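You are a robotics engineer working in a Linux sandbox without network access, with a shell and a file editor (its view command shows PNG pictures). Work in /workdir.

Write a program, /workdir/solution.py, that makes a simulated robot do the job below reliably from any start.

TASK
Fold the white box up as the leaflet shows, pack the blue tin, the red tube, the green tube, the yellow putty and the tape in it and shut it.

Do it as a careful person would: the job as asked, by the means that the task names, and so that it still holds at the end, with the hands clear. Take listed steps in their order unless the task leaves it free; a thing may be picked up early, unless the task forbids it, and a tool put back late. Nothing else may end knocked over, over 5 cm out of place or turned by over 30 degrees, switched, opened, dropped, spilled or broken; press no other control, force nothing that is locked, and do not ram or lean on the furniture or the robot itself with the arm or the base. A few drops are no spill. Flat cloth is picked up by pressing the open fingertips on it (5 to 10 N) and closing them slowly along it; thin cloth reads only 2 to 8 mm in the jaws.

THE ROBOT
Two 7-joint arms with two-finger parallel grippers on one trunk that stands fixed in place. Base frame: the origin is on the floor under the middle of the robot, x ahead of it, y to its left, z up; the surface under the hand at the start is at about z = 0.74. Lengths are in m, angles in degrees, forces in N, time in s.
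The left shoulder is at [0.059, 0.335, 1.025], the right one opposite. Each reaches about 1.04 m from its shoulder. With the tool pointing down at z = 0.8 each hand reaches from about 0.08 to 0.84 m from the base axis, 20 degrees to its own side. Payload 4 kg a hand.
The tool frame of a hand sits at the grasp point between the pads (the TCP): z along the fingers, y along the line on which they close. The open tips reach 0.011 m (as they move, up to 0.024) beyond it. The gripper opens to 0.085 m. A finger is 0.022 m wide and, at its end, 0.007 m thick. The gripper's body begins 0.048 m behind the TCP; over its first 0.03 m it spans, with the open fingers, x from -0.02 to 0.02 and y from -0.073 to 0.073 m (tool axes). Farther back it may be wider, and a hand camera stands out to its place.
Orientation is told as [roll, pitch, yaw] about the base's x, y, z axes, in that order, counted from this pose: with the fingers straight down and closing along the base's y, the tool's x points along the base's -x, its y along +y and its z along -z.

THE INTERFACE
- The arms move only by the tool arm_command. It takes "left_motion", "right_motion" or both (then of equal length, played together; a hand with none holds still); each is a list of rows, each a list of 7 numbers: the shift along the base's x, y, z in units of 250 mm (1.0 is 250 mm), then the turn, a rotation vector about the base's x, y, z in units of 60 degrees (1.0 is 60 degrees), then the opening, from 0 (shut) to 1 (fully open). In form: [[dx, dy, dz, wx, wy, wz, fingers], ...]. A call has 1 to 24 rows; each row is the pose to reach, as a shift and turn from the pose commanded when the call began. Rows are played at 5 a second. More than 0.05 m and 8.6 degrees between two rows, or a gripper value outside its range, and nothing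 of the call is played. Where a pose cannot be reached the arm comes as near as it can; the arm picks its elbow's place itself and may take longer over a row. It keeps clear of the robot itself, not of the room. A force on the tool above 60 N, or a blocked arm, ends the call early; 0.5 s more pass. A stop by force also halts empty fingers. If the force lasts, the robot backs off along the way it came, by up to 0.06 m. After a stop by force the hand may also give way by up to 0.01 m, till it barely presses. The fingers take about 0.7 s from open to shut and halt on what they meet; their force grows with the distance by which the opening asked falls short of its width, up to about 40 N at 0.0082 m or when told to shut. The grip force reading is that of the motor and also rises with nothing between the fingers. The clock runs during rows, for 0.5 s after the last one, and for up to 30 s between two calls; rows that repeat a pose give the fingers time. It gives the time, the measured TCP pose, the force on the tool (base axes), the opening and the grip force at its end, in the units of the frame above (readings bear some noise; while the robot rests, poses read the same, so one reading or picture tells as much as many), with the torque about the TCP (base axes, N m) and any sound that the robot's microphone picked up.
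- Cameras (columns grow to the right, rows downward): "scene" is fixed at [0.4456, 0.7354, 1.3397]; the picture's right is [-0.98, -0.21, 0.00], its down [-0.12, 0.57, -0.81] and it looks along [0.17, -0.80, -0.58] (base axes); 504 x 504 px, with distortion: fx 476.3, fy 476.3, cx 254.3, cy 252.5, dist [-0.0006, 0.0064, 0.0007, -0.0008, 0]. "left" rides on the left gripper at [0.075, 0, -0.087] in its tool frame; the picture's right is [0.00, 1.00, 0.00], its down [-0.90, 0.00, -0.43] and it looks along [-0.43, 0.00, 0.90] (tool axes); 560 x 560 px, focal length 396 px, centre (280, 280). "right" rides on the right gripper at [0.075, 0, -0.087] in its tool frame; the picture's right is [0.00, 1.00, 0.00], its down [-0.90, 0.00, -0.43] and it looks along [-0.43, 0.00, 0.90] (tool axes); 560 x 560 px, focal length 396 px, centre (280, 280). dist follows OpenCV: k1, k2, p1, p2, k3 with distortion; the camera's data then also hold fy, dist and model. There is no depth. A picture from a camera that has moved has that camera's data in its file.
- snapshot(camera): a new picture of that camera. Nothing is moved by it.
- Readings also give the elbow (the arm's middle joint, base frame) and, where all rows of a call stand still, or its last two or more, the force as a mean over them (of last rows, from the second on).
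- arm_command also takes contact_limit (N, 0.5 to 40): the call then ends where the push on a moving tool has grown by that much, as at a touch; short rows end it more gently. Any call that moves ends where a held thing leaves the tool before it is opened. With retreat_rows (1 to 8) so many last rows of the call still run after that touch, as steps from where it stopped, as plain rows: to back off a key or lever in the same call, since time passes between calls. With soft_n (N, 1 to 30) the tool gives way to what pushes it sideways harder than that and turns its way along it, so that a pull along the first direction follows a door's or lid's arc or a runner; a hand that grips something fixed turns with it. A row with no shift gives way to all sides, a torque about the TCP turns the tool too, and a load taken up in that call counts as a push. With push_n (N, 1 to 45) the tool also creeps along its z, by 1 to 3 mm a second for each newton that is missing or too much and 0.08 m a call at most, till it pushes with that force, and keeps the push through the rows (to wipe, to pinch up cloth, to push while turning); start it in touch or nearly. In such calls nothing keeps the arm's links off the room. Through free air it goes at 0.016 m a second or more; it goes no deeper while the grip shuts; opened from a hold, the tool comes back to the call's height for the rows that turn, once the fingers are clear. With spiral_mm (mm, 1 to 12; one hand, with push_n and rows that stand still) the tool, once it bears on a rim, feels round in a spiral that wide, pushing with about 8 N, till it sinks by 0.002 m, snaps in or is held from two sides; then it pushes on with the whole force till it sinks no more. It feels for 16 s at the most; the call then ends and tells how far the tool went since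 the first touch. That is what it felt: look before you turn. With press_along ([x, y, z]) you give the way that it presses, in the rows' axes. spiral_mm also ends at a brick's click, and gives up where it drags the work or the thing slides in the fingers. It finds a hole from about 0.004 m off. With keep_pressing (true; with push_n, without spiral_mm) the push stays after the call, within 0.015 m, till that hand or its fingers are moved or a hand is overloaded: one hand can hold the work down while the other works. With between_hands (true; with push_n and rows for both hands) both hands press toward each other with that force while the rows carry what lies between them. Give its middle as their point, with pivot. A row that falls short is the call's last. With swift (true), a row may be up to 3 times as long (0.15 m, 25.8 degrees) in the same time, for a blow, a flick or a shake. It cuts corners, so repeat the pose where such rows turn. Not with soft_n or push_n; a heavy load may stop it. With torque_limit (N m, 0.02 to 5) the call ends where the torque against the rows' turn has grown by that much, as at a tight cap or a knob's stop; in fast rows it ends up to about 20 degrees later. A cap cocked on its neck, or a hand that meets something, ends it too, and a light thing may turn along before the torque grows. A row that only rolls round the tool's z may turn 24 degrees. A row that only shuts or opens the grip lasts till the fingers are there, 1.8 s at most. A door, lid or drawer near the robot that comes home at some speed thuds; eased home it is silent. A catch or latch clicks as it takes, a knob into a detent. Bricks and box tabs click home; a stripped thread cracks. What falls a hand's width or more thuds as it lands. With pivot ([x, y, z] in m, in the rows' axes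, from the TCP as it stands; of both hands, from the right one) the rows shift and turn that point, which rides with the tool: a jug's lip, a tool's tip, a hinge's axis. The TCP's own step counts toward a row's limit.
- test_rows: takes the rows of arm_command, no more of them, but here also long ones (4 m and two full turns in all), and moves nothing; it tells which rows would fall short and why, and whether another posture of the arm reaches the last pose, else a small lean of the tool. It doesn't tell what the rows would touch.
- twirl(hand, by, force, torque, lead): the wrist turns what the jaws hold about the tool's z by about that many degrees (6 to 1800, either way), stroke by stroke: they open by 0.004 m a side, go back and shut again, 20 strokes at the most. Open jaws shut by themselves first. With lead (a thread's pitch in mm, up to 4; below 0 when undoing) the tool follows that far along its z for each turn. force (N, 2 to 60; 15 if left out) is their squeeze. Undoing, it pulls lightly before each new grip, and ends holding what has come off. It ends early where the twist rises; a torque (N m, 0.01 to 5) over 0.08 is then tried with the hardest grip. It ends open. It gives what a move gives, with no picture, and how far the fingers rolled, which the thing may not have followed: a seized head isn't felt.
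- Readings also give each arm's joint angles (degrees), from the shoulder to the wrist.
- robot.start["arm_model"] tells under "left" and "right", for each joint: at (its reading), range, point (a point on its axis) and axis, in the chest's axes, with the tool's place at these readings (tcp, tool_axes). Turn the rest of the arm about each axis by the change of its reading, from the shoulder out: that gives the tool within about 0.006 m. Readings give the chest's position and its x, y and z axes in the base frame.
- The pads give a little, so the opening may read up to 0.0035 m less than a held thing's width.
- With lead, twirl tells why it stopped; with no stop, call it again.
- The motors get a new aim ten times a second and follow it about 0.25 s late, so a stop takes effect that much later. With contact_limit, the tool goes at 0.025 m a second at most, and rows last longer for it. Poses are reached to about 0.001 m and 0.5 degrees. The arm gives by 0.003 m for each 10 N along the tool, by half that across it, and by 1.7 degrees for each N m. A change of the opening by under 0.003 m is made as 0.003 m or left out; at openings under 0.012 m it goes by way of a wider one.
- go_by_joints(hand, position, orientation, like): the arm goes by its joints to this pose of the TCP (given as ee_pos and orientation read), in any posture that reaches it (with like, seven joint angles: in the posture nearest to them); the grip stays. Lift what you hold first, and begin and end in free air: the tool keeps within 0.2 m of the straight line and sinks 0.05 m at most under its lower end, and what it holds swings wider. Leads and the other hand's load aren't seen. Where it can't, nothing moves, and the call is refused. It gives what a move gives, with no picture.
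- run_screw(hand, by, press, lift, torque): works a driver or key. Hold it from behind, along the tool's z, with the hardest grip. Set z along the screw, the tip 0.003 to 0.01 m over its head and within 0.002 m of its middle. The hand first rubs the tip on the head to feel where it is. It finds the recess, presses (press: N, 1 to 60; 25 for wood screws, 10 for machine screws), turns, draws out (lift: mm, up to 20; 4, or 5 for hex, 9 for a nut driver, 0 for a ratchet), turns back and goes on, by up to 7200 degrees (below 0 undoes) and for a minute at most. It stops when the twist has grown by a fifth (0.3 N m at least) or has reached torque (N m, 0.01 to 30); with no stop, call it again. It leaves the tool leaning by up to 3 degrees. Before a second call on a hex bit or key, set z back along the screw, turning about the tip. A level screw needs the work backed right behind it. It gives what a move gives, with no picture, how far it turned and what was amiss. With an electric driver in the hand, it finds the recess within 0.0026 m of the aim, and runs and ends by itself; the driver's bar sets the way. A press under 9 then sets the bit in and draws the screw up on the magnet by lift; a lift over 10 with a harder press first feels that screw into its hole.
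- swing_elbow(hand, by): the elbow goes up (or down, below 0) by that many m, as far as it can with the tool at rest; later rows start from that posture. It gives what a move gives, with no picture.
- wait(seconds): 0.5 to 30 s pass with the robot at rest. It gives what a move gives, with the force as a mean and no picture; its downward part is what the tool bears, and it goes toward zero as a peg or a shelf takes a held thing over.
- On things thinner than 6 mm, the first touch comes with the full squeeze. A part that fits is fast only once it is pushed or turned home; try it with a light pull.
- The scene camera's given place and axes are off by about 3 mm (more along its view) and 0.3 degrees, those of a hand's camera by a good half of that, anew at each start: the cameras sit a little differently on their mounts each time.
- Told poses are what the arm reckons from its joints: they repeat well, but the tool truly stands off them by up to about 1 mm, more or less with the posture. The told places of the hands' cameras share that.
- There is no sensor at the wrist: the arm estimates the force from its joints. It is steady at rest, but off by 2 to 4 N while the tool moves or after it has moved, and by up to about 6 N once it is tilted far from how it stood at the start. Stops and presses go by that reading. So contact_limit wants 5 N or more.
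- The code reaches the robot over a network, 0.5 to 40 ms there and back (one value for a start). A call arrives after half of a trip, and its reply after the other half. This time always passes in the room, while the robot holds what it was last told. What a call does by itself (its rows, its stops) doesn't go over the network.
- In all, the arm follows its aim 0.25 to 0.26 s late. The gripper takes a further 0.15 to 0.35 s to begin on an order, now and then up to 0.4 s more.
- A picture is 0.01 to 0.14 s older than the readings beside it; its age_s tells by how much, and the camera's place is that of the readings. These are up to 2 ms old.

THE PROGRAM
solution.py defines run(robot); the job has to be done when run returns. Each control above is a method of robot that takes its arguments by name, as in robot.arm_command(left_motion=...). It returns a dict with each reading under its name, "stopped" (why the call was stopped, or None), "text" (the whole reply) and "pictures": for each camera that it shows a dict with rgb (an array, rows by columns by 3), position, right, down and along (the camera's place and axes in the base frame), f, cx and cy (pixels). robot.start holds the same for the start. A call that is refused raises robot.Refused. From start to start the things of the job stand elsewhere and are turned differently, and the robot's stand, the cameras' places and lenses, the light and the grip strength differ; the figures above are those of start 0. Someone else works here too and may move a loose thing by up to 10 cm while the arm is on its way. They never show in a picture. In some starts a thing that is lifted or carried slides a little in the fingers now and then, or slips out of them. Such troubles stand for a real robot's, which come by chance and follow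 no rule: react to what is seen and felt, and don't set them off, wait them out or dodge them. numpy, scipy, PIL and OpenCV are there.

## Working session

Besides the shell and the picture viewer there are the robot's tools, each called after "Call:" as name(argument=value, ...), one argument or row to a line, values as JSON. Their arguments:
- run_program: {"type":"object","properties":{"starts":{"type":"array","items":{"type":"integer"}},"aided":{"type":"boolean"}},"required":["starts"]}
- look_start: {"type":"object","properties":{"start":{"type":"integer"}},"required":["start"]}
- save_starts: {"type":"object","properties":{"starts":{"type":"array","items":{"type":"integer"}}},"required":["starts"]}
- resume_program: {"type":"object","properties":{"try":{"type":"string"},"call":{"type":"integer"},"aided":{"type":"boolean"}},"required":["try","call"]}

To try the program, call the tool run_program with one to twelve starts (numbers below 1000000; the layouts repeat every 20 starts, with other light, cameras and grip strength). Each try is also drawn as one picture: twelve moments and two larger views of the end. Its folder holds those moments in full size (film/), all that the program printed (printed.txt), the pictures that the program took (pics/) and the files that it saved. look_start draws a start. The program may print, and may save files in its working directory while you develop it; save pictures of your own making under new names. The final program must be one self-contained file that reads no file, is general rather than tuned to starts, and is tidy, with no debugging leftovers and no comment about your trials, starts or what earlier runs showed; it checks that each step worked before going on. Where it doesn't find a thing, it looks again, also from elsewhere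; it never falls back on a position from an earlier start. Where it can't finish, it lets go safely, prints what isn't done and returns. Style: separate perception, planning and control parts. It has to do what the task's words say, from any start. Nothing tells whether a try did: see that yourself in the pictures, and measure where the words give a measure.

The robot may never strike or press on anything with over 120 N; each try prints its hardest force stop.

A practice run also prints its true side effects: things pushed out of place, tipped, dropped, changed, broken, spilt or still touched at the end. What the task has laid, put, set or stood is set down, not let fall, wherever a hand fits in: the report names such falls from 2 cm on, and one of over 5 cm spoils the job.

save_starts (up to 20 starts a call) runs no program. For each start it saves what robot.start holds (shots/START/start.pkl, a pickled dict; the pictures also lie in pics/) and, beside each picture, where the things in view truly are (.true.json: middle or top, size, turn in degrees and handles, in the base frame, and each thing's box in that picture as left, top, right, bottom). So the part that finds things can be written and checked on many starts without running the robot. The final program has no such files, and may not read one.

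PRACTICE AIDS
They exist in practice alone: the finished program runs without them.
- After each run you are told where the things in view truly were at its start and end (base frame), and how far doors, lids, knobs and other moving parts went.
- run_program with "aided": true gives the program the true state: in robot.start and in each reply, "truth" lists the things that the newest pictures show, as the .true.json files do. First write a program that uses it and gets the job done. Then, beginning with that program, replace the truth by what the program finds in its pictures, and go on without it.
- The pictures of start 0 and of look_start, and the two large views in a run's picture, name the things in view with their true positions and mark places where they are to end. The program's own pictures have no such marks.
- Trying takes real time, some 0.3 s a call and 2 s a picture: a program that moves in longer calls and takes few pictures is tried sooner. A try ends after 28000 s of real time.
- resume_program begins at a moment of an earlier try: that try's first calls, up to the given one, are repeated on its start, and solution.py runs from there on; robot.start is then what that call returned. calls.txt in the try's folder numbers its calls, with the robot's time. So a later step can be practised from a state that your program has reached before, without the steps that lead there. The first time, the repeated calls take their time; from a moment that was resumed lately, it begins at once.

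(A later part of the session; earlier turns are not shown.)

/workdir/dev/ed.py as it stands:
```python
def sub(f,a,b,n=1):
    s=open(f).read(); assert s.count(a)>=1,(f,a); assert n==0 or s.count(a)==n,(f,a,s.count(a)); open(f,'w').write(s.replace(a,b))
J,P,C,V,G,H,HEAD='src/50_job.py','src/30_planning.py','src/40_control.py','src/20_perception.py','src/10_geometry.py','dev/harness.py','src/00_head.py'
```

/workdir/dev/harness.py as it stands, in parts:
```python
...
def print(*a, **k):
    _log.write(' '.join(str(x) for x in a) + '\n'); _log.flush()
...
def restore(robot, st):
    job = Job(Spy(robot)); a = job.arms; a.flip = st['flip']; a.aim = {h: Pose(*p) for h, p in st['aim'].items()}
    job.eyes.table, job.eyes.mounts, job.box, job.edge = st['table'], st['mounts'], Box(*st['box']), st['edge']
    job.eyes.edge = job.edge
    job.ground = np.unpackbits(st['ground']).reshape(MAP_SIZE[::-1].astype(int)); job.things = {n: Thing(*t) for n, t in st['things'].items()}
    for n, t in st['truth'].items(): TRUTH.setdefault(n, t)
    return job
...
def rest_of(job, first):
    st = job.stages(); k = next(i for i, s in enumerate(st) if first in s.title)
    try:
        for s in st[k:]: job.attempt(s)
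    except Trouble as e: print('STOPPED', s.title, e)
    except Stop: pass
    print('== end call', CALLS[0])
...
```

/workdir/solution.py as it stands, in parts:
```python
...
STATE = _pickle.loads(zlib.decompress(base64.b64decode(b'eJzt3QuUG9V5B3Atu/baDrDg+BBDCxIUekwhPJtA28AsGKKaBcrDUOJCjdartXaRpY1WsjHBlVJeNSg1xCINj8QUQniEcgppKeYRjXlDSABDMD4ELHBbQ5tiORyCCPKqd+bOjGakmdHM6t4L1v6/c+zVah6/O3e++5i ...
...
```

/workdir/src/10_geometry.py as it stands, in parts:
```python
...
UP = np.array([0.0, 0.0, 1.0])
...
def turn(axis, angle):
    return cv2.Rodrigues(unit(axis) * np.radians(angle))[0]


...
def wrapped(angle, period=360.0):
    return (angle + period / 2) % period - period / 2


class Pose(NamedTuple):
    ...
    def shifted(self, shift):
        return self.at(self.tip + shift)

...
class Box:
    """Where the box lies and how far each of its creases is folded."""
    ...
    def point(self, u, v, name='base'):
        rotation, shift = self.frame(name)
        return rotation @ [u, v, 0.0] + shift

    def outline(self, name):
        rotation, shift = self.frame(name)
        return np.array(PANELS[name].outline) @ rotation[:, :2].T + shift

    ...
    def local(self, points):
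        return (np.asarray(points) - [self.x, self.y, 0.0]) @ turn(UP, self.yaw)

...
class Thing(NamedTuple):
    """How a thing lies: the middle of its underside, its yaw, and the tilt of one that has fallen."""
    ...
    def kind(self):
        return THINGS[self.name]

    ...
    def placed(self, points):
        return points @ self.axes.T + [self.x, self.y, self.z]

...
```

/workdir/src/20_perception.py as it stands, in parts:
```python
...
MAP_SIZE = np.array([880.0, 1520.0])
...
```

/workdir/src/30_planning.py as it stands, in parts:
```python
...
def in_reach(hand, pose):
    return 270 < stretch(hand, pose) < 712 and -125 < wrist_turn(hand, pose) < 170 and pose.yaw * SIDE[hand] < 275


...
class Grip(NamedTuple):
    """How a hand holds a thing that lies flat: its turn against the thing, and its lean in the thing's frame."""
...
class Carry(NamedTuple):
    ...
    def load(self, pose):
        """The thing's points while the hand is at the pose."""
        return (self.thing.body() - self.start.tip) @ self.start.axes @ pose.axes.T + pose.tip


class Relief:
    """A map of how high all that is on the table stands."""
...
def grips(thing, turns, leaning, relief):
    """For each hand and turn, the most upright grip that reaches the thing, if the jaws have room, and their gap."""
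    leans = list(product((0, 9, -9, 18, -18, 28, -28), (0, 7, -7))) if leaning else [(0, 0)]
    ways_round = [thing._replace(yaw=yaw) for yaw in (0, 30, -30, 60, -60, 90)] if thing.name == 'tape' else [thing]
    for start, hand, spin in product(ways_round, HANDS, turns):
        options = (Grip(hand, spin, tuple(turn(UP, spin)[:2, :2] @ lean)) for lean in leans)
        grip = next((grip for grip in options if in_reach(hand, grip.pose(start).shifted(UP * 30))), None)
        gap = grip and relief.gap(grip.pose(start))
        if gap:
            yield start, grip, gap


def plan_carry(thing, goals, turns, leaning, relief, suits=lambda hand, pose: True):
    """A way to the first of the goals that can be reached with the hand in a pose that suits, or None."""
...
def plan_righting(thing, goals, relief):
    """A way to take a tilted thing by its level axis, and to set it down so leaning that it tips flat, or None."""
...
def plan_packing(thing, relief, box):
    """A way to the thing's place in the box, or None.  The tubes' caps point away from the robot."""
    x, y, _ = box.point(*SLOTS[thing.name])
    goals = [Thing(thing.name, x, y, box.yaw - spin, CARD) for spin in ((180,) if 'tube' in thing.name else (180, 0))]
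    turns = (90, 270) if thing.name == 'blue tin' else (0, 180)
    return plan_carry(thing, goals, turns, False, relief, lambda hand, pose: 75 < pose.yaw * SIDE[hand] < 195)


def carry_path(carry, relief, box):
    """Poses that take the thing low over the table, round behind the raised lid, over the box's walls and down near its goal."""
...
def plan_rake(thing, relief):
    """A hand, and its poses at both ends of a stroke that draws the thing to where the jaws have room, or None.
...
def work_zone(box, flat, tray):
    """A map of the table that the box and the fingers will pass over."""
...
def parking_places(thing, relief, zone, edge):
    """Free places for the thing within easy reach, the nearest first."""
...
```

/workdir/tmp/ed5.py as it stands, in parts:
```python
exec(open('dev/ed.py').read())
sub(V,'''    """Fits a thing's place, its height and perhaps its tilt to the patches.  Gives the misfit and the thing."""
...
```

```bash
cd /workdir && cat > tmp/ed6.py <<'EOF'
exec(open('dev/ed.py').read())
sub(P,'''    """For each hand and turn, the most upright grip that reaches the thing, if the jaws have room, and their gap."""''',
'''    """For each hand and turn, the most upright grip that reaches the thing with room for the jaws, and their gap."""''')
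sub(P,'''        options = (Grip(hand, spin, tuple(turn(UP, spin)[:2, :2] @ lean)) for lean in leans)
        grip = next((grip for grip in options if in_reach(hand, grip.pose(start).shifted(UP * 30))), None)
        gap = grip and relief.gap(grip.pose(start))
        if gap:
            yield start, grip, gap
''','''        for lean in leans:
            grip = Grip(hand, spin, tuple(turn(UP, spin)[:2, :2] @ lean))
            pose = grip.pose(start)
            if in_reach(hand, pose.shifted(UP * 30)) and relief.gap(pose):
                yield start, grip, relief.gap(pose)
                break
''')
EOF
python3 tmp/ed6.py; cat tmp/t_plan.py; cat dev/mk.py; sed -n 1,200p dev/harness.py
```

```text
import sys, glob, pickle, time
exec(''.join(open(f).read() for f in sorted(glob.glob('/workdir/src/[0-3]*.py'))))
np.set_printoptions(precision=1, suppress=True, linewidth=200)
st = pickle.load(open('runs/062_start161/states.pkl','rb'))[457]
box = Box(*st['box']); ground = np.unpackbits(st['ground']).reshape(MAP_SIZE[::-1].astype(int)); edge=st['edge']
things = {n: Thing(*t) for n,t in st['things'].items()}
def slot(n): 
    x,y,_ = box.point(*SLOTS[n]); return Thing(n,x,y,box.yaw-180,CARD)
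def fallen(n,u,v,z,yaw,pitch=0,roll=0):
    t = Thing(n,0,0,yaw+box.yaw-180,0,pitch,roll); c = t.placed(UP*t.kind.height/2); x,y,_=box.point(u,v)
    return t._replace(x=x-c[0],y=y-c[1],z=z-c[2])
order=list(THINGS)
zone = work_zone(box, Box(edge+92,15,180), Box(max(edge+108,378),85,180))
def test(t):
    others=[slot(n) if order.index(n)<order.index(t.name) else things[n] for n in order if n!=t.name]
    relief=Relief(ground,box,others); t0=time.time()
    out='%s %s %s:'%(t.name, box.local(t.placed(UP*t.kind.height/2)).round(), np.array([wrapped(t.yaw-box.yaw+180),t.pitch,t.roll]).round())
    c = plan_packing(t,relief,box) if t.flat else None; kind='PACK'
    if not c:
        places=parking_places(t,relief,zone,edge); kind='PARK' if t.flat else 'RIGHT'
        c = plan_carry(t,places,(0,90,180,270) if 'putty' in t.name else (0,180),True,relief) if t.flat else plan_righting(t,places,relief)
    if c:
        p=carry_path(c,relief,box)
        out+=' %s %s gap %d start %s yaw %.0f w%.0f end %s path z %s'%(kind,c.hand,c.gap,box.local(c.start.tip).round(),c.start.yaw,c.start.opening,np.array(c.end[:6]).round(),[int(q.z) for q in p][::3])
    else:
        r=plan_rake(t,relief)
        out+=' RAKE %s %s > %s'%(r[0],box.local(r[1].tip).round(),box.local(r[2].tip).round()) if r else ' NONE'
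    print(out,'%.1fs'%(time.time()-t0))
for n in order: test(things[n])
for a in [('yellow putty',-54,53,18,3,0,89),('tape',-65,18,24,0,89,0),('tape',-98,-11,23,0,89,0),('green tube',-35,61,11,-5),('green tube',-23,54,11,-7),('yellow putty',-69,34,24,0,89,0),('green tube',-29,68,11,3),
          ('tape',-48,-14,24,-25,89,0),('yellow putty',-98,45,22,0,89,0),('blue tin',-122,38,37,0,89,0),('blue tin',-101,38,36,0,60,0),('green tube',-75,85,16,4,0,30),('red tube',-56,-89,9,-176),('yellow putty',-49,50,21,-20,28,0),('tape',-23,7,25,0,28,0),('red tube',20,14,11,6),('green tube',15,39,11,3),('green tube',-16,68,11,0),('tape',-48,-50,25,0,0,55),('green tube',-70,93,11,9), ('blue tin',-40,-30,10.5,0)]:
    test(fallen(*a))
"""python3 dev/mk.py RUN CALL experiment.py : builds solution.py that resumes with the saved state"""
import sys, glob, pickle, zlib, base64
run = glob.glob('/workdir/runs/%s*' % sys.argv[1])[0]
st = pickle.load(open(glob.glob(run + '/**/states.pkl', recursive=True)[0], 'rb'))[int(sys.argv[2])]
src = ''.join(open(f).read() for f in sorted(glob.glob('/workdir/src/[0-5]*.py'))) + open('/workdir/dev/harness.py').read()
src += '\nimport zlib, base64\nSTATE = _pickle.loads(zlib.decompress(base64.b64decode(%r)))\n' % base64.b64encode(zlib.compress(pickle.dumps(st)))
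open('/workdir/solution.py', 'w').write(src + open(sys.argv[3]).read())
print(run.split('/')[-1])
# ---------------- dev harness
import time as _time
from scipy.spatial import cKDTree
from scipy.optimize import least_squares as _lsq
np.set_printoptions(precision=1, suppress=True, linewidth=200)
_log = open('log.txt', 'w')
def print(*a, **k):
    _log.write(' '.join(str(x) for x in a) + '\n'); _log.flush()
TRUTH = {}
def _boxpts(x0, x1, y0, y1, s0, s1, d=8):
    g = np.array(np.meshgrid(*[np.linspace(a, b, int(np.ceil((b - a) / d)) + 1) for a, b in ((x0, x1), (y0, y1), (s0, s1))])).reshape(3, -1).T
    on = np.isin(g[:, 0], (x0, x1)) | np.isin(g[:, 1], (y0, y1)) | np.isin(g[:, 2], (s0, s1))
    return g[on]
def _cyl(r, s0, s1): return np.array([(r * np.cos(a), r * np.sin(a), s) for a in np.linspace(0, 6.28, 32) for s in np.arange(s0, s1, 10.)])
_BODY = np.vstack([_cyl(40, 72, 160), _cyl(46, 160, 385), _boxpts(40, 97, -25, 25, 98, 128), _boxpts(-65, 0, -30, 30, 110, 160), _boxpts(0, 85, -45, 45, 166, 215)])
def full_hand(p):
    w = p.opening; sb = tip_setback(w); pts = [_BODY]
    for s, y, x in [(6 + sb, 11.5 + w / 2, 11), (20 + sb, 11.5 + w / 2, 11), (36 + sb, 14 + w / 2, 11), (50 + sb / 2, 33 + w * .45, 14), (62, 41 + w * .37, 20), (75, 49 + w * .28, 20), (88, 56 + w * .2, 20), (100, 63 + w * .1, 20), (112, 60, 20)]:
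        pts.append(np.array([(a * x, b * y, s) for a in (-1, 0, 1) for b in (-1, 1, -.8, .8)]))
    P = np.vstack(pts) * [1, 1, -1]
    return P @ p.axes.T + p.tip
def hand_gap(a, b): return cKDTree(full_hand(a)).query(full_hand(b))[0].min()
_play0 = Arms._play
def dense_fingers(p):
    f = finger_points(p); a = f.reshape(-1, 2, 2, 3)
    return np.vstack([(a[:, 0] * t + a[:, 1] * (1 - t)).reshape(-1, 3) for t in np.linspace(0, 1, 7)]) + p.tip
def descent_check(self, rows):
    if 'white box' not in TRUTH or STEP[0] in ('pack', ''): return
    for h in rows[0]:
        a = self.aim[h]; n = 0
        while n < len(rows) and np.hypot(*(rows[n][h].tip - a.tip)[:2]) < 0.5 and rows[n][h].z <= (rows[n - 1][h].z if n else a.z) + 1e-6: n += 1
        if not n or a.z < 70 or a.z - rows[n - 1][h].z < 25: continue
        e = rows[n - 1][h]; b = true_box(self); F = np.vstack([dense_fingers(e.raised(z)) for z in np.arange(e.z, a.z, 8)]); T = cKDTree(F); best = (99, '')
        for name in PANELS:
            P = panel_points(b, [name], 3.0) if b.outline(name)[:, 2].max() > F[:, 2].min() + 0.5 else np.zeros((0, 3))
            P = P[P[:, 2] > F[:, 2].min() + 0.5]
            if len(P): best = min(best, (T.query(P)[0].min(), name + ('~' if name in b.stale else '')))
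        if best[0] < 6.5: print('   ~~ descent %s %s %.1f from %s' % (h[0], b.local(e.tip).round(), *best))
def _play(self, rows, **options):
    if OPT.get('descents', 1): descent_check(self, rows)
    gaps = [hand_gap(*[r.get(h, self.aim[h]) for h in HANDS]) for r in rows]
    if min(gaps) < 11: print('   ~~ hand gap %.0f at row %d/%d' % (min(gaps), np.argmin(gaps), len(rows)), {h: np.array(p) for h, p in rows[int(np.argmin(gaps))].items()})
    try: return _play0(self, rows, **options)
    finally:
        extra = [l for l in self.reply['text'].split('\n') if not l.startswith(('clock', 'left_', 'right_', 'chest', 'left joints allow', 'right joints allow', 'truth')) and not re.fullmatch(r'stops so far: \d+, the hardest at \d+ N', l) and 'changed by as much' not in l]
        if extra: print('   !!', ' / '.join(extra)[:400])
Arms._play = _play
CALLS = [0]; JLOG = []
import pickle as _pickle
def note(r):
    for t in r.get('truth', []) or []: TRUTH[t['name']] = dict(t, stamp=CALLS[0])
def _tname(n, flip):
    a, b = ('right', 'left') if flip > 0 else ('left', 'right')
    n = n.replace('near', a).replace('far', b).replace(' wing', ' lid wing')
    return 'white box ' + {'flap': 'lid flap'}.get(n, n)
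def true_box(arms):
    f = arms.flip; t = TRUTH['white box']
    folds = {n: TRUTH[_tname(n, f[1])]['now'] for n in PANELS if _tname(n, f[1]) in TRUTH}
    c = np.array(t['centre']) * f * 1000
    yaw = t['yaw'] if f[1] > 0 else 180 - t['yaw']
    b = Box(c[0], c[1], yaw % 360, folds)
    stale = {n for n in folds if TRUTH[_tname(n, f[1])].get('stamp', 0) < CALLS[0] - 5}
    if t['tilt'] < 1:
        def res(q):
            bb = Box(*q, folds); out = [q[0] - c[0], q[1] - c[1], 0.3 * wrapped(q[2] - yaw)]
            for n in folds:
                tt = TRUTH[_tname(n, f[1])]; P = PANELS[n]
                if n in stale or (P.parent != 'base' and P.parent in stale): continue
                d = np.array(tt['pivot']) * f * 1000 - UP * TABLE_Z - bb.point(*P.hinge, P.parent)
                if 'ear' in n or 'wing' in n:
                    ax = np.array(tt['axis']) * f; d = d - ax * (d @ ax)
                out += list(d[:2])
            return out
        b = Box(*_lsq(res, [b.x, b.y, b.yaw], loss='soft_l1').x, folds)
    b.tilt = t['tilt']; b.stale = stale
    return b
def snap(arms, cam):
    arms.robot.snapshot(camera=cam if cam == 'scene' else arms.real(cam))
def _abbr(n): return {'front wall': 'FRONT', 'back wall': 'BACK', 'wall top': 'TOP', 'inner wall': 'INNER'}.get(n) or (''.join(w[0] for w in n.split()).upper() if ' ' in n else n.upper())
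def show(arms, tag=''):
    b = true_box(arms)
    print('%-14s' % tag, ' '.join('%s%s F%s' % (h[0].upper(), b.local(arms.measured(h).tip).round(), (turn(UP, -b.yaw) @ arms.force(h)).round()) for h in HANDS).replace('. ', ' ').replace('.]', ']').replace('  ', ' ').replace('  ', ' '),
          ' '.join('%s=%.0f' % (_abbr(n), a) for n, a in b.folds.items() if abs(a) > 0.9), 'box %.1f %.1f %.1f/%g' % (b.x, b.y, b.yaw, b.tilt), 't=%.0f' % arms.reply['clock'])
    return b
def panel_points(box, names=None, d=5.0):
    out = []
    for n in names or PANELS:
        o = np.array(PANELS[n].outline, np.float32); lo, hi = o.min(0), o.max(0)
        g = [(x, y) for x in np.linspace(lo[0], hi[0], int((hi[0] - lo[0]) / d) + 2) for y in np.linspace(lo[1], hi[1], int((hi[1] - lo[1]) / d) + 2) if cv2.pointPolygonTest(o, (float(x), float(y)), True) > -0.1]
        R, s = box.frame(n); out.append(np.array(g) @ R[:, :2].T + s)
    return np.vstack(out)
def body_gap(pose, box, names=None):
    P = full_hand(pose); P = P[(pose.tip - P) @ pose.axes[:, 2] > 42]
    return cKDTree(panel_points(box, names)).query(P)[0].min()

class Spy:
    """counts calls, notes truth"""
    def __init__(s, robot): s._r = robot; s.start = robot.start; s.Refused = robot.Refused; note(robot.start); s.npic = 0
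    def __getattr__(s, n):
        f = getattr(s._r, n)
        def g(**k):
            if CALLS[0] > OPT.get('cap', 2500): raise Stop
            r = f(**k); CALLS[0] += 1; note(r)
            if n == 'snapshot': s.npic += 1
            elif 'left_joint angles' in r:
                JLOG.append((CALLS[0], n, STEP[0], r['clock'], r['left_joint angles'], r['right_joint angles'], r['left_ee_pos'], r['right_ee_pos'], r['left_orientation'], r['right_orientation']))
                if len(JLOG) % 10 == 0: _pickle.dump(JLOG, open('jlog.pkl', 'wb'))
            return r
        return g
LOOKS = []; STATES = {}; STEP = ['']; OPT = dict(fix=False, stop=None, verbose=False)
def true_thing(arms, n):
    t = TRUTH[n]; c = np.array(t['centre']) * arms.flip * 1000
    return Thing(n, c[0], c[1], t.get('yaw', 0) * arms.flip[1], c[2] - TABLE_Z)
_view0 = Eyes.view
def _view(self, hand):
    v = _view0(self, hand); v.call = self.arms.robot.npic - 1; return v
Eyes.view = _view
def record(job, kind, views, **k):
    LOOKS.append(dict(kind=kind, step=STEP[0], calls=[v.call for v in views], cameras=[v.camera for v in views], flip=job.arms.flip, table=dict(job.eyes.table), mounts=dict(job.eyes.mounts), truth=copy.deepcopy(TRUTH), **k))
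    _pickle.dump(LOOKS, open('looks.pkl', 'wb'))
def bx(b): return (b.x, b.y, b.yaw, dict(b.folds))
def fmt_folds(b, t, want=()): return ' '.join('%s%s%.0f%s' % (_abbr(n), '~' if n in t.stale else '=', a, '(%.0f)' % b.folds[n] if abs(b.folds[n] - a) > 5 else '') for n, a in t.folds.items() if n in want or abs(b.folds[n] - a) > 8)
_look0 = Bench.look
def _look(self, *a, **k):
    before = self.box; err = None; v0 = self.views_of_box; n = [0]
    def vb(*x, **k): self.views = v0(*x, **k); n[0] += 1; return self.views
    self.views_of_box = vb; self.views = None
    try: out = _look0(self, *a, **k)
    except Trouble as e: err = e
    finally: del self.views_of_box
    if n[0] != 1: print('  LOOKED', n[0], 'times')
    if not n[0]: raise err
    want = a[0] if a and a[0] else {}
    short = {_abbr(m): round(self.box.folds[m]) for m in want if abs(self.box.folds[m] - want[m]) > 0.1}
    if short: print('  SHORT', short)
    if not TRUTH:
        if err: raise err
        print('  look', np.array(bx(self.box)[:3]), 't=%.0f' % self.arms.reply['clock']); record(self, 'box', self.views, want=want, before=bx(before), found=bx(self.box)); return out
    t = true_box(self.arms); b = self.box; d = np.array([b.x - t.x, b.y - t.y, wrapped(b.yaw - t.yaw)])
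    record(self, 'box', self.views, want=want, before=bx(before), found=bx(b), true=bx(t))
    bad = err or np.abs(d).max() > 3
    print('  look%s true %.0f %.0f %.1f/%g err' % (' BAD %s' % err if bad else '', t.x - self.edge, t.y, t.yaw, t.tilt), d, fmt_folds(b, t, want), 't=%.0f' % self.arms.reply['clock'])
    if bad and OPT['fix']: self.box = Box(t.x, t.y, t.yaw, b.folds)
    elif err: raise err
    return None if err else out
Bench.look = _look
def thing_err(job, th):
    if not th: return 'None'
    if th.name not in TRUTH: return '%.0f %.0f %.0f' % th[1:4]
    t = true_thing(job.arms, th.name)
    return '%.0f %.0f %.0f z%.0f err %.1f %.1f %.0f' % (t.x, t.y, t.yaw, t.z, th.x - t.x, th.y - t.y, 0 if th.name == 'tape' else wrapped(th.yaw - t.yaw, 360 if 'tube' in th.name else 180))
def where(job, name):
    t = TRUTH[name]; th = true_thing(job.arms, name); p = job.box.local([th.x, th.y, th.z])
    return '%s u%.0f v%.0f z%.0f y%.0f t%s%s' % (name.split()[0], *p, wrapped(th.yaw - job.box.yaw + 180), t.get('tilt'), ' STALE' if t['stamp'] < CALLS[0] - 3 else '')
_close0 = Carrying.look_closely
def _close(self, hand, pose, name):
    n = self.arms.robot.npic; _close0(self, hand, pose, name)
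    if self.arms.robot.npic == n + 1: print('    close', hand, name, thing_err(self, self.things[name]))
Carrying.look_closely = _close
_round0 = Bench.views_round
def _round(self, x, y):
    views = _round0(self, x, y); record(self, 'round', views, name=NAME[0], box=bx(self.box)); return views
Bench.views_round = _round; NAME = [None]
_exam0 = Bench.examine
def _exam(self, name):
    n = self.arms.robot.npic; NAME[0] = name
    try: _exam0(self, name)
    finally: NAME[0] = None
    th = self.things[name]; tilt = np.degrees(np.arccos(min(abs(th.axes[2, 2]), 1)))
    if name in TRUTH: print('    EXAM', where(self, name), '| err', (th.placed(UP * th.kind.height / 2) - true_thing(self.arms, name)[1:3].__add__((true_thing(self.arms, name).z,))).round(), 't%.0f' % tilt, 'p%d' % (self.arms.robot.npic - n))
    else: print('    EXAM', name, np.array(th[1:]), 'p%d' % (self.arms.robot.npic - n))
Bench.examine = _exam
_rake0 = Carrying.rake
def _rake(self, name):
    p = plan_rake(self.things[name], self.relief_round(name))
    if p: print('    RAKE', p[0][0].upper(), self.box.local(p[1].tip).round(), '>', self.box.local(p[2].tip)[:2].round(), 'call', CALLS[0])
    return _rake0(self, name)
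Carrying.rake = _rake
_afresh0 = Bench.start_afresh
def _afresh(self, folds=None):
    import sys
    e = sys.exc_info()[1]
    if e and not getattr(e, 'told', 0) and str(e) != 'drop': print('  MISHAP', str(e)[:90], 'call', CALLS[0], self.box.local(self.arms.aim[self.arms.carrying].tip).round() if self.arms.carrying else '')
    _afresh0(self, folds)
Bench.start_afresh = _afresh
_survey0 = Bench.survey
def _survey(self):
    _survey0(self); b = self.box
    if TRUTH: t = true_box(self.arms); print('  survey flip', self.arms.flip[1], 'box', np.array(bx(t)[:3]), 'err', np.array([b.x - t.x, b.y - t.y, wrapped(b.yaw - t.yaw)]), 'edge %.1f' % self.edge)
    print('   ', ' | '.join(n[:1] + ' ' + thing_err(self, th) for n, th in self.things.items()))
Bench.survey = _survey
def save_state(job):
    STATES[CALLS[0]] = dict(flip=job.arms.flip, aim={h: tuple(p) for h, p in job.arms.aim.items()}, table=job.eyes.table, mounts=job.eyes.mounts, box=job.box and bx(job.box), edge=job.edge,
                            ground=None if job.ground is None else np.packbits(job.ground), things={n: t and tuple(t) for n, t in job.things.items()}, truth=copy.deepcopy(TRUTH))
    _pickle.dump(STATES, open('states.pkl', 'wb'))
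def restore(robot, st):
    job = Job(Spy(robot)); a = job.arms; a.flip = st['flip']; a.aim = {h: Pose(*p) for h, p in st['aim'].items()}
    job.eyes.table, job.eyes.mounts, job.box, job.edge = st['table'], st['mounts'], Box(*st['box']), st['edge']
    job.eyes.edge = job.edge
    job.ground = np.unpackbits(st['ground']).reshape(MAP_SIZE[::-1].astype(int)); job.things = {n: Thing(*t) for n, t in st['things'].items()}
```

```bash
cd /workdir && python3 tmp/t_plan.py | cut -c1-200; cat dev/e0.py dev/e3.py; sed -n 200,300p dev/harness.py; tail -30 runs/064_start197/log.txt | cut -c1-200; python3 -c "
import pickle;s=pickle.load(open('runs/064_start197/states.pkl','rb'));print(list(s))"
```

```text
blue tin [-224. -242.    9.] [-139.    0.    0.]: PACK left gap 12 start [-224. -242.   -4.] yaw 131 w74 end [442. 117.  -3.  90.   0.   0.] path z [27, 27, 54, 54, 54] 0.0s
red tube [ -88. -285.   10.] [-35.   0.   0.]: PACK left gap 12 start [-101. -276.    4.] yaw 145 w21 end [454.  65.   6. 180.   0.   0.] path z [35, 35, 35, 61, 61, 53] 0.0s
green tube [-113.  428.   10.] [-1.  0.  0.]: PACK right gap 12 start [-129.  428.    4.] yaw -180 w21 end [ 454.   27.    6. -180.    0.    0.] path z [35, 35, 35, 35, 35, 35, 35, 55, 62, 62, 56] 0.0
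yellow putty [-221.  393.    8.] [64.  0.  0.]: PACK right gap 12 start [-221.  393.    4.] yaw -116 w32 end [ 509.   44.    5. -180.    0.    0.] path z [35, 35, 35, 52, 58, 41, 35, 35, 62, 62] 0.0s
tape [-291.  231.    9.] [-158.    0.    0.]: PARK right gap 12 start [-291.  231.    5.] yaw -120 w46 end [ 707. -176.    5. -180.    0.    7.] path z [35, 35] 0.1s
yellow putty [-54.  53.  18.] [ 3.  0. 89.]: RAKE left [-54.  53.  31.] > [-49.  34.  31.] 0.1s
tape [-65.  18.  24.] [ 0. 89.  0.]: RIGHT left gap 12 start [-65.  18.  15.] yaw 180 w46 end [635. 100.  16. 180. -42.   0.] path z [73, 73, 45] 0.1s
tape [-98. -11.  23.] [ 0. 89.  0.]: RIGHT left gap 12 start [-98. -11.  14.] yaw 180 w46 end [635. 100.  16. 180. -42.   0.] path z [72, 45] 0.1s
green tube [-35.  61.  11.] [-5.  0.  0.]: RAKE left [-45.  57.  20.] > [-31.  42.  20.] 0.2s
green tube [-23.  54.  11.] [-7.  0.  0.]: RAKE left [-39.  56.  20.] > [-20.  51.  20.] 0.2s
yellow putty [-69.  34.  24.] [ 0. 89.  0.]: RIGHT left gap 8 start [-65.  34.  16.] yaw 180 w32 end [671.  64.  13. 180. -42.   0.] path z [73, 73, 43, 41] 0.1s
green tube [-29.  68.  11.] [3. 0. 0.]: NONE 1.2s
tape [-48. -14.  24.] [-25.  89.   0.]: RIGHT left gap 12 start [-48. -14.  15.] yaw 155 w46 end [635. 100.  16. 180. -42.   0.] path z [72, 74, 45] 0.1s
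yellow putty [-98.  45.  22.] [ 0. 89.  0.]: RIGHT left gap 12 start [-98.  45.  14.] yaw 180 w32 end [671.  64.  16. 180. -42.   0.] path z [73, 46, 46] 0.1s
blue tin [-122.   38.   37.] [ 0. 89.  0.]: RIGHT left gap 12 start [-122.   38.   27.] yaw 180 w50 end [671.  64.  26. 180. -42.   0.] path z [55, 55, 53] 0.1s
blue tin [-101.   38.   36.] [ 0. 60.  0.]: RIGHT left gap 12 start [-101.   38.   26.] yaw 180 w50 end [659.  52.  21. 180. -21.   0.] path z [66, 50, 48] 0.1s
green tube [-75.  85.  16.] [ 4.  0. 30.]: RAKE left [-99.  82.  28.] > [-147.   69.   28.] 0.2s
red tube [-56. -89.   9.] [-176.    0.    0.]: RAKE left [-40. -92.  18.] > [ -40. -127.   18.] 0.3s
yellow putty [-49.  50.  21.] [-20.  28.   0.]: RAKE left [-49.  50.  37.] > [-49.  30.  37.] 0.1s
tape [-23.   7.  25.] [ 0. 28.  0.]: RIGHT left gap 12 start [-23.   7.  16.] yaw 180 w46 end [635. 100.   9. 180.   0.   0.] path z [59, 67, 50, 37] 0.1s
red tube [20. 14. 11.] [6. 0. 0.]: RAKE left [ 4. 12. 20.] > [-6. 30. 20.] 0.3s
green tube [15. 39. 11.] [3. 0. 0.]: RAKE left [-1. 38. 20.] > [-6. 58. 20.] 0.2s
green tube [-16.  68.  11.] [0. 0. 0.]: NONE 1.2s
tape [-48. -50.  25.] [ 0.  0. 55.]: RAKE left [-48. -50.  47.] > [-48. -15.  47.] 0.3s
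green tube [-70.  93.  11.] [9. 0. 0.]: RAKE right [-86.  90.  20.] > [-103.   81.   20.] 0.2s
blue tin [-40. -30.  10.] [0. 0. 0.]: RAKE left [-40. -30.  19.] > [-23. -20.  19.] 0.3s

def seat_tabs(self):
        box, arms = self.box, self.arms
        pinch = arms.aim['left'].opened(0)
        loose = pinch.opened(12.5).shifted(box.way(0, 1.5) + UP * 2)
        way = [box.pose(30, 45, 0, -180), box.pose(52, -20, 0, -180, (14, 0)), box.pose(52, -70, 0, -180, (20, -2))]
        for pose in way:
            self.hover(right=pose)
        verbose(self, FRONT)
        arms.heard = ''
        arms.move(SLOW, left=[loose] * 4)
        for _ in range(2):
            arms.move(3.0, right=[way[-1].raised(38)] * 2)
            for z in (38, 48, 51, 54, 57):
                arms.move(3.0, right=[way[-1].raised(z)] * 2, left=[pinch] * 4)
                if arms.width('left') < 9: break
            arms.move(3.0, right=[way[-1].raised(37)] * 2)
            arms.move(SLOW, left=[loose] * 4)
            if 'click' in arms.heard: break
Folding.seat_tabs = seat_tabs
def run(robot):
    job = restore(robot, STATE)
    job.tuck_front()
    job.ground = np.unpackbits(st['ground']).reshape(MAP_SIZE[::-1].astype(int)); job.things = {n: Thing(*t) for n, t in st['things'].items()}
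    for n, t in st['truth'].items(): TRUTH.setdefault(n, t)
    return job
class Stop(BaseException): pass
def _wrap(cls, n, state=True):
    f = getattr(cls, n)
    def g(self, *a, **k):
        if n == OPT['stop']: raise Stop
        if state: print('==', n, *[x for x in a if isinstance(x, str)], 'call', CALLS[0]); STEP[0] = n; save_state(self)
        try: return f(self, *a, **k)
        except Trouble as e:
            if not getattr(e, 'told', 0) and str(e) != 'drop': e.told = 1; print('  TROUBLE in', n, ':', str(e)[:300], 'call', CALLS[0], '' if n == 'pack' else {h: np.array(p) for h, p in self.arms.aim.items()}); snap(self.arms, 'scene')
            raise
    setattr(cls, n, g)
for _n in 'loosen_wing loosen_far_side loosen_flap loosen_inner_wall fold_sides fold_ears roll_front tuck_front shift_tray fold_back fold_lid_flaps pack check_packing shut_lid'.split(): _wrap(Job, _n)
for _n in 'survey slide_to_edge clear_zone let_go'.split(): _wrap(Job, _n, False)
_pick0 = Carrying.pick
def _pick(self, c):
    print('    carry', c.thing.name, c.hand, 'turn', round(c.start.yaw - c.thing.yaw) % 360, 'lean', np.array(c.start[4:6]) if c.thing.flat else np.array([99, -c.end.lean_x]), 'gap', c.gap, 'to', np.array(c.goal[1:4]), 'call', CALLS[0], '' if c.goal.z else 'park'); _pick0(self, c); print('    width %.1f g%.0f' % (self.arms.width(c.hand), self.arms._reading(c.hand, 'grasp_force')))
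Carrying.pick = _pick
_run0 = run
def run(robot):
    t0 = _time.time()
    try: _run0(Spy(robot))
    except Stop: pass
    _pickle.dump(JLOG, open('jlog.pkl', 'wb'))
    print('== end call', CALLS[0], 'real %.0f cpu %.0f' % (_time.time() - t0, _time.process_time()))
def verbose(job, names=None):
    """logs the truth after every move"""
    a = job.arms; m0 = a.move
    def move(*x, **k):
        m0(*x, **k); b = true_box(a)
        print('   ', ' '.join('%s%s F%s w%.1f g%.0f' % (h[0].upper(), b.local(a.measured(h).tip).round(1), (turn(UP, -b.yaw) @ a.force(h)).round(), a.width(h), a._reading(h, 'grasp_force')) for h in HANDS).replace('. ', ' ').replace('.]', ']').replace('  ', ' ').replace('  ', ' '),
              ' '.join('%s=%.0f' % (_abbr(n), v) for n, v in b.folds.items() if (n in names if names else abs(v) > 0.9)), 'box %.1f %.1f %.1f/%g' % (b.x, b.y, b.yaw, b.tilt))
    a.move = move
def rest_of(job, first):
    st = job.stages(); k = next(i for i, s in enumerate(st) if first in s.title)
    try:
        for s in st[k:]: job.attempt(s)
    except Trouble as e: print('STOPPED', s.title, e)
    except Stop: pass
    print('== end call', CALLS[0])
FRONT = ['front wall', 'wall top', 'inner wall']
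def joints(job, hand='right'):
    m0 = job.arms.move
    def mv(*a, **k):
        try: m0(*a, **k)
        finally:
            if hand in k: print('      j', np.array(job.arms._reading(hand, 'joint angles')).round(), job.arms._reading(hand, 'elbow') * 1000, job.arms.reply['clock'])
    job.arms.move = mv
    width 45.6
  DROP [-98.  20.  61.] -> tape u-147 v14 z9 y-72 t180 call 1023
  look true 109 71 180.1/0 err [ 0.4  0.9 -0.2] BACK~31 t=1820
    EXAM tape u-147 v14 z9 y-72 t180 | err [-1. -1.  0.] t0 p6
    close left tape 605 58 -72 z9 err -0.6 -1.0 0
    carry tape left turn 180 lean [0. 0.] gap 12 to [504.7  91.9  -0.1] call 1060 
    width 46.1
    EXAM tape u-47 v-23 z11 y-41 t180 | err [-0. -1. -2.] t0 p3
== check_packing call 1080
  look true 109 74 180.7/0 err [ 0.1  0.6 -0.1]  t=1903
== pack blue tin call 1097
    close left blue tin 543 206 7 z9 err -0.1 0.1 -0
    carry blue tin left turn 270 lean [0. 0.] gap 12 to [439.7 107.9 180.6] call 1101 
    width 74.1
    close left blue tin 440 108 1 z11 err -0.9 0.9 -1
== pack yellow putty call 1111
  TROUBLE in pack : the yellow putty is not in the box call 1111 
  look true 109 74 180.7/0 err [ 0.3  0.4 -0.1] BACK~31 t=1962
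== check_packing call 1123
  look true 109 74 180.7/0 err [ 0.1  0.5 -0.1]  t=1966
== pack yellow putty call 1140
  TROUBLE in pack : the yellow putty is not in the box call 1140 
  look true 109 74 180.7/0 err [ 0.4  0.5 -0.1] BACK~31 t=2008
== check_packing call 1152
  look true 109 74 180.7/0 err [ 0.5  0.4 -0.2]  t=2012
== pack yellow putty call 1169
  TROUBLE in pack : the yellow putty is not in the box call 1169 
  look true 109 74 180.7/0 err [ 0.3  0.3 -0.2] BACK~31 t=2054
Stopped: the yellow putty is not in the box.  Not done: see that all is packed, shut the lid
== end call 1182 real 1147 cpu 139
[29, 75, 101, 126, 169, 212, 264, 295, 335, 350, 403, 439, 528, 606, 674, 725, 853, 973, 983, 993, 1080, 1097, 1111, 1123, 1140, 1152, 1169]
```

```bash
cd /workdir && cat > tmp/t_plan2.py <<'EOF'
import sys, glob, pickle, time
exec(''.join(open(f).read() for f in sorted(glob.glob('/workdir/src/[0-3]*.py'))))
np.set_printoptions(precision=1, suppress=True, linewidth=200)
st = pickle.load(open('runs/064_start197/states.pkl','rb'))[1111]
box = Box(*st['box']); ground = np.unpackbits(st['ground']).reshape(MAP_SIZE[::-1].astype(int)); edge=st['edge']
things = {n: Thing(*t) for n,t in st['things'].items()}
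zone = work_zone(box, Box(edge+92,15,180), Box(max(edge+108,378),85,180))
def test(t, talk=True):
    others=[things[n] for n in things if n!=t.name]
    relief=Relief(ground,box,others); t0=time.time()
    out='%s %s %s:'%(t.name, box.local(t.placed(UP*t.kind.height/2)).round(), np.array([wrapped(t.yaw-box.yaw+180),t.pitch,t.roll]).round())
    c = plan_packing(t,relief,box) if t.flat else None; kind='PACK'
    if not c:
        places=parking_places(t,relief,zone,edge); kind='KEEP' if t.flat else 'RIGHT'
        c = plan_carry(t,places,(0,90,180,270) if 'putty' in t.name else (0,180),True,relief) if t.flat else plan_righting(t,places,relief)
    if c:
        p=carry_path(c,relief,box)
        out+=' %s %s gap %d start %s %s end %s path z %s'%(kind,c.hand,c.gap,box.local(c.start.tip).round(),np.array(c.start[3:6]).round(),np.array(c.end[:6]).round(),[int(q.z) for q in p][::3])
        if np.hypot(*c.start[4:6])>1: kind='lean'
    else:
        r=plan_rake(t,relief); kind='rake' if r else '.'
        out+=' RAKE %s %s > %s'%(r[0],box.local(r[1].tip).round(),box.local(r[2].tip).round()) if r else ' NONE'
    if talk: print(out,'%.1fs'%(time.time()-t0))
    return kind[0]
test(things['yellow putty'])
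print({n: box.local(box.outline(n)).round().tolist() for n in ('lid','flap','far wing')})
for name in ('yellow putty','red tube'):
  for v in range(220,360,20):
    print(v, ' '.join(''.join(test(Thing(name,*box.point(u,v)[:2],yaw),False) for yaw in (0,60,120)) for u in range(-160,41,40)))
EOF
time python3 tmp/t_plan2.py
```

```text
yellow putty [-69. 292.   8.] [56.  0.  0.]: KEEP right gap 12 start [-69. 292.   7.] [-214.    4.  -11.] end [ 586. -296.    7. -270.   -7.   -9.] path z [130, 37] 0.2s
{'lid': [[-77.0, 117.0, 26.0], [77.0, 117.0, 26.0], [77.0, 238.0, 102.0], [-77.0, 238.0, 102.0]], 'flap': [[-71.0, 238.0, 102.0], [71.0, 238.0, 102.0], [61.0, 240.0, 142.0], [-61.0, 240.0, 142.0]], 'far wing': [[-77.0, 122.0, 29.0], [-78.0, 119.0, 42.0], [-78.0, 122.0, 59.0], [-79.0, 130.0, 75.0], [-79.0, 137.0, 87.0], [-79.0, 197.0, 125.0], [-77.0, 232.0, 98.0]]}
220 PKP lll ... ... ... ...
240 PKP lll ... ... ... ...
260 PPP lll .ll ... ... ...
280 PPP Pll lll l.l l.l l.l
300 PPP PlP lll lll lll lll
320 PPP PPP KPP Kll KPP KPP
340 PPP PPP PPP PKP PKP PPP
220 PPl l.l l.. ... ... ...
240 PPl l.l l.. ... ... ...
260 PPK l.l l.. ... ... ...
280 PPK Prl ... ... ..l ..l
300 PPK Pll l.. ... ..l ..l
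320 PPK PPK lrr r.. lll lll
340 PPP PPK Prl lll PlK PlK
real	2m16.993s
user	2m14.207s
sys	0m0.765s
```

```bash
cd /workdir && cat > dev/e4.py <<'EOF'

def run(robot):
    job = restore(robot, STATE)
    rest_of(job, 'tuck')
EOF
python3 -c "
import pickle;s=pickle.load(open('runs/064_start182/states.pkl','rb'));print(list(s))"; python3 dev/mk.py 064_start182 306 dev/e4.py; cat dev/build.sh dev/sum.py
```

```text
[28, 91, 116, 141, 184, 225, 276, 306, 354, 403]
064_start182
#!/bin/bash
cd /workdir; cat src/[0-5]*.py dev/harness.py $1 > solution.py; python3 -c "import ast;ast.parse(open('solution.py').read())"
"""compact logs of the last run_program call (or of run N)"""
import sys, glob, re
runs = sorted(glob.glob('/workdir/runs/*')); n = sys.argv[1] if len(sys.argv) > 1 else runs[-1].split('/')[-1][:3]
for d in runs:
    if not d.split('/')[-1].startswith(n): continue
    print('########', d.split('/')[-1]); out = ''
    for l in open(d + '/log.txt'):
        l = l.rstrip()
        m = re.match(r'== (.*?) ?call (\d+)(.*)', l)
        if m:
            name = m.group(1).replace('loosen_', 'l_').replace('fold_', '').replace('pack ', '').split()[0]
            out += ('\n' if name in ('sides', 'back', 'blue', 'check_packing') else ' ') + '[%s %s%s]' % (name, m.group(2), m.group(3)); continue
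        m = re.match(r'  look true (\S+) (\S+) (\S+) err \[(.*?)\] (.*?) ?t=\d+', l)
        if m:
            e = max(abs(float(x)) for x in m.group(4).split()); step = out[out.rfind('['):]
            folds = m.group(5) if any(k in step for k in ('ears', 'back', 'flaps', 'shut', 'tuck')) else ' '.join(x for x in m.group(5).split() if '(' in x and not re.match(r'[NF][FB]E[=~]-?\d\(-6', x))
            out += ' ' + ('(%s,%s,%s)' % m.group(1, 2, 3) if 'l_wing' in step or 'shift' in step or 'shut' in step or not m.group(3).endswith('/0') else '.') + (' e[%s]' % ' '.join(m.group(4).split()) if e > 2.3 else '') + (' ' + folds if folds else ''); continue
        if re.match(r'  look \[', l): out += ' .'; continue
        m = re.match(r'    close (\w+) (\w+)( \w+)? (-?\d+ -?\d+ -?\d+)( z\d+ err (\S+) (\S+) (\S+))? ?(.*)', l)
        if m:
            e = max(abs(float(m.group(6))), abs(float(m.group(7))), abs(float(m.group(8))) / 2) if m.group(5) else 0
            out += ' c' + (m.group(5) if e > 2.5 else '') + (m.group(9).replace('views ', 'x')); continue
        m = re.match(r'    carry (\w+)( \w+)? (left|right) turn (\d+) lean \[(.*?)\] gap (\d+) to \[(.*?)\] call (\d+)', l)
        if m:
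            lean = [round(float(x)) for x in m.group(5).split()]
            out += ' %s%s' % (m.group(1)[0], m.group(3)[0].upper()) + (str(lean) if any(lean) else '') + ('g' + m.group(6) if m.group(6) != '12' else ''); continue
        if l.startswith('    width') or re.match(r'    b ', l): continue
        if 'held thing left' in l and 'TROUBLE' not in l: out += ' !left' + (' CLICK' if 'click' in l else ''); continue
        if l.strip().startswith('!! heard'): out += ' ' + l.strip()[10:].upper().replace(', ', '+'); continue
        if l.startswith('  survey'): out += l.strip(); continue
        out += '\n  ' + re.sub(r' +', ' ', l.strip()).replace('array', '').replace(' (the readings are from after the stop)', '').replace('; the commanded pose is now the measured one', '')[:260] + '\n'
    print(re.sub(r'\n+', '\n', out.strip()))
    p = open(d + '/printed.txt').read().strip()
    if p: print(p[-600:])
```

Call:
resume_program(
  try="064_start182",
  call=306,
  aided=true,
)

```text
start 182: the program ran to its end; ended at 1274 s after 366 calls; force stops 0; side effects: none; picture: runs/069_start182/film.png
truly, at the start (base frame, m): white box middle [0.392, -0.035, 0.741], turned -1.0 degrees; blue tin middle [0.469, 0.357, 0.749], turned -51.0 degrees; white box inside top [0.392, -0.034, 0.742], turned -1.0 degrees; red tube middle [0.319, 0.32, 0.748], turned 2.0 degrees; green tube middle [0.426, -0.308, 0.748], turned 13.0 degrees; yellow putty middle [0.531, -0.31, 0.748], turned 142.0 degrees; tape middle [0.615, -0.345, 0.749], turned 118.0 degrees; white box right lid wing middle [0.49, 0.163, 0.741], turned to 0.0 degrees (shut 90.0, open 0.0); white box lid middle [0.394, 0.16, 0.741], turned to 0.0 degrees (shut 90.0, open 0.0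); white box back wall middle [0.393, 0.065, 0.741], turned to -0.0 degrees (shut 90.0, open 0.0); white box right back ear middle [0.498, 0.063, 0.741], turned to 0.0 degrees (shut 90.0, open 0.0); white box lid flap middle [0.395, 0.252, 0.741], turned to 0.0 degrees (shut 90.0, open 0.0); white box left lid wing middle [0.298, 0.165, 0.741], turned to 0.0 degrees (shut 90.0, open 0.0); white box right side middle [0.498, -0.036, 0.741], turned to -0.0 degrees (shut 90.0, open 0.0); white box left back ear middle [0.288, 0.066, 0.741], turned to 0.0 degrees (shut 90.0, open 0.0); white box inner wall middle [0.39, -0.189, 0.741], turned to -0.0 degrees (shut 90.0, open 0.0)
truly, at the end (base frame, m): white box middle [0.382, -0.087, 0.741], turned -1.0 degrees; white box inside top [0.382, -0.085, 0.742], turned -1.0 degrees; white box wall top middle [0.38, -0.16, 0.79], turned to 87.9 degrees (shut 90.0, open 0.0); white box lid middle [0.382, -0.081, 0.789], turned to 92.8 degrees (shut 90.0, open 0.0); white box lid flap middle [0.38, -0.153, 0.769], turned to 86.9 degrees (shut 90.0, open 0.0); white box front wall middle [0.38, -0.163, 0.766], turned to 89.4 degrees (shut 90.0, open 0.0); white box inner wall middle [0.38, -0.157, 0.766], turned to 91.2 degrees (shut 90.0, open 0.0); white box back wall middle [0.384, -0.01, 0.766], turned to 87.5 degrees (shut 90.0, open 0.0); white box right back ear middle [0.438, -0.015, 0.766], turned to 89.4 degrees (shut 90.0, open 0.0); white box right front ear middle [0.432, -0.161, 0.766], turned to 89.6 degrees (shut 90.0, open 0.0); white box right lid wing middle [0.46, -0.086, 0.771], turned to 87.8 degrees (shut 90.0, open 0.0); white box right side middle [0.463, -0.089, 0.766], turned to 89.5 degrees (shut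 90.0, open 0.0); white box left lid wing middle [0.304, -0.082, 0.771], turned to 89.4 degrees (shut 90.0, open 0.0); white box left side middle [0.3, -0.085, 0.766], turned to 89.2 degrees (shut 90.0, open 0.0); easel upright middle [0.427, -0.465, 0.748], turned -90.0 degrees; easel upright middle [0.427, -0.517, 0.748], turned -90.0 degrees
truly, parts that move: white box right lid wing turns from 90 (shut) to 0 (open) degrees: 0 at the start, 0 to 145.8 on the way, 87.8 at the end; white box lid turns from 90 (shut) to 0 (open) degrees: 0 at the start, -0.7 to 92.8 on the way, 92.8 at the end; white box back wall turns from 90 (shut) to 0 (open) degrees: -0 at the start, -2.2 to 90.5 on the way, 87.5 at the end; white box right back ear turns from 90 (shut) to 0 (open) degrees: 0 at the start, 0 to 150.7 on the way, 89.4 at the end; white box lid flap turns from 90 (shut) to 0 (open) degrees: 0 at the start, 0 to 108 on the way, 86.9 at the end; white box left lid wing turns from 90 (shut) to 0 (open) degrees: 0 at the start, 0 to 150.3 on the way, 89.4 at the end; white box right side turns from 90 (shut) to 0 (open) degrees: -0 at the start, -0 to 89.5 on the way, 89.5 at the end; white box left back ear turns from 90 (shut) to 0 (open) degrees: 0 at the start, 0 to 151.4 on the way, 89.5 at the end
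```

```bash
cd /workdir && python3 dev/sum.py | cut -c1-400; grep width runs/069*/log.txt | tr '\n' ' '; dev/build.sh dev/e0.py
```

```text
######## 069_start182
[tuck_front 0] !left
  ~~ descent r [ 53. -69. 38.] 0.2 from inner wall
 CLICK+CLICK . [shift_tray 42]
  ~~ descent l [-42. -74. 24.] 0.4 from wall top
 .
[back 57] . BACK~61(35) NBE~90 FBE~90 [lid_flaps 112] . BACK~32 FLAP=55 NW=90 FW=87
[blue 148] c bR
  MISHAP the fingers did not get past the blue tin call 156
 .
  EXAM blue u-41 v503 z9 y52 t0 | err [1. 0. 0.] t0 p6
 c bR !left !left .
  EXAM blue u-40 v502 z9 y51 t0 | err [ 1. -0. -0.] t0 p3
 c bR c [red 235] c rR c [green 253] c gL c [yellow 270]
  EXAM yellow u-153 v-223 z8 y-143 t0 | err [-0. 1. 0.] t0 p3
 yL
  EXAM yellow u-50 v43 z11 y179 t0 | err [-1. 1. -3.] t0 p3
 [tape 306] c tL c
[check_packing 320] . [shut_lid 338] (133,87,181.5/0) BACK=88 LID=93 FLAP=87 [end 366]
    width 73.8 g20     width 73.8 g21     width 22.7 g21     width 22.4 g21     width 31.8 g21     width 45.8 g20 
```

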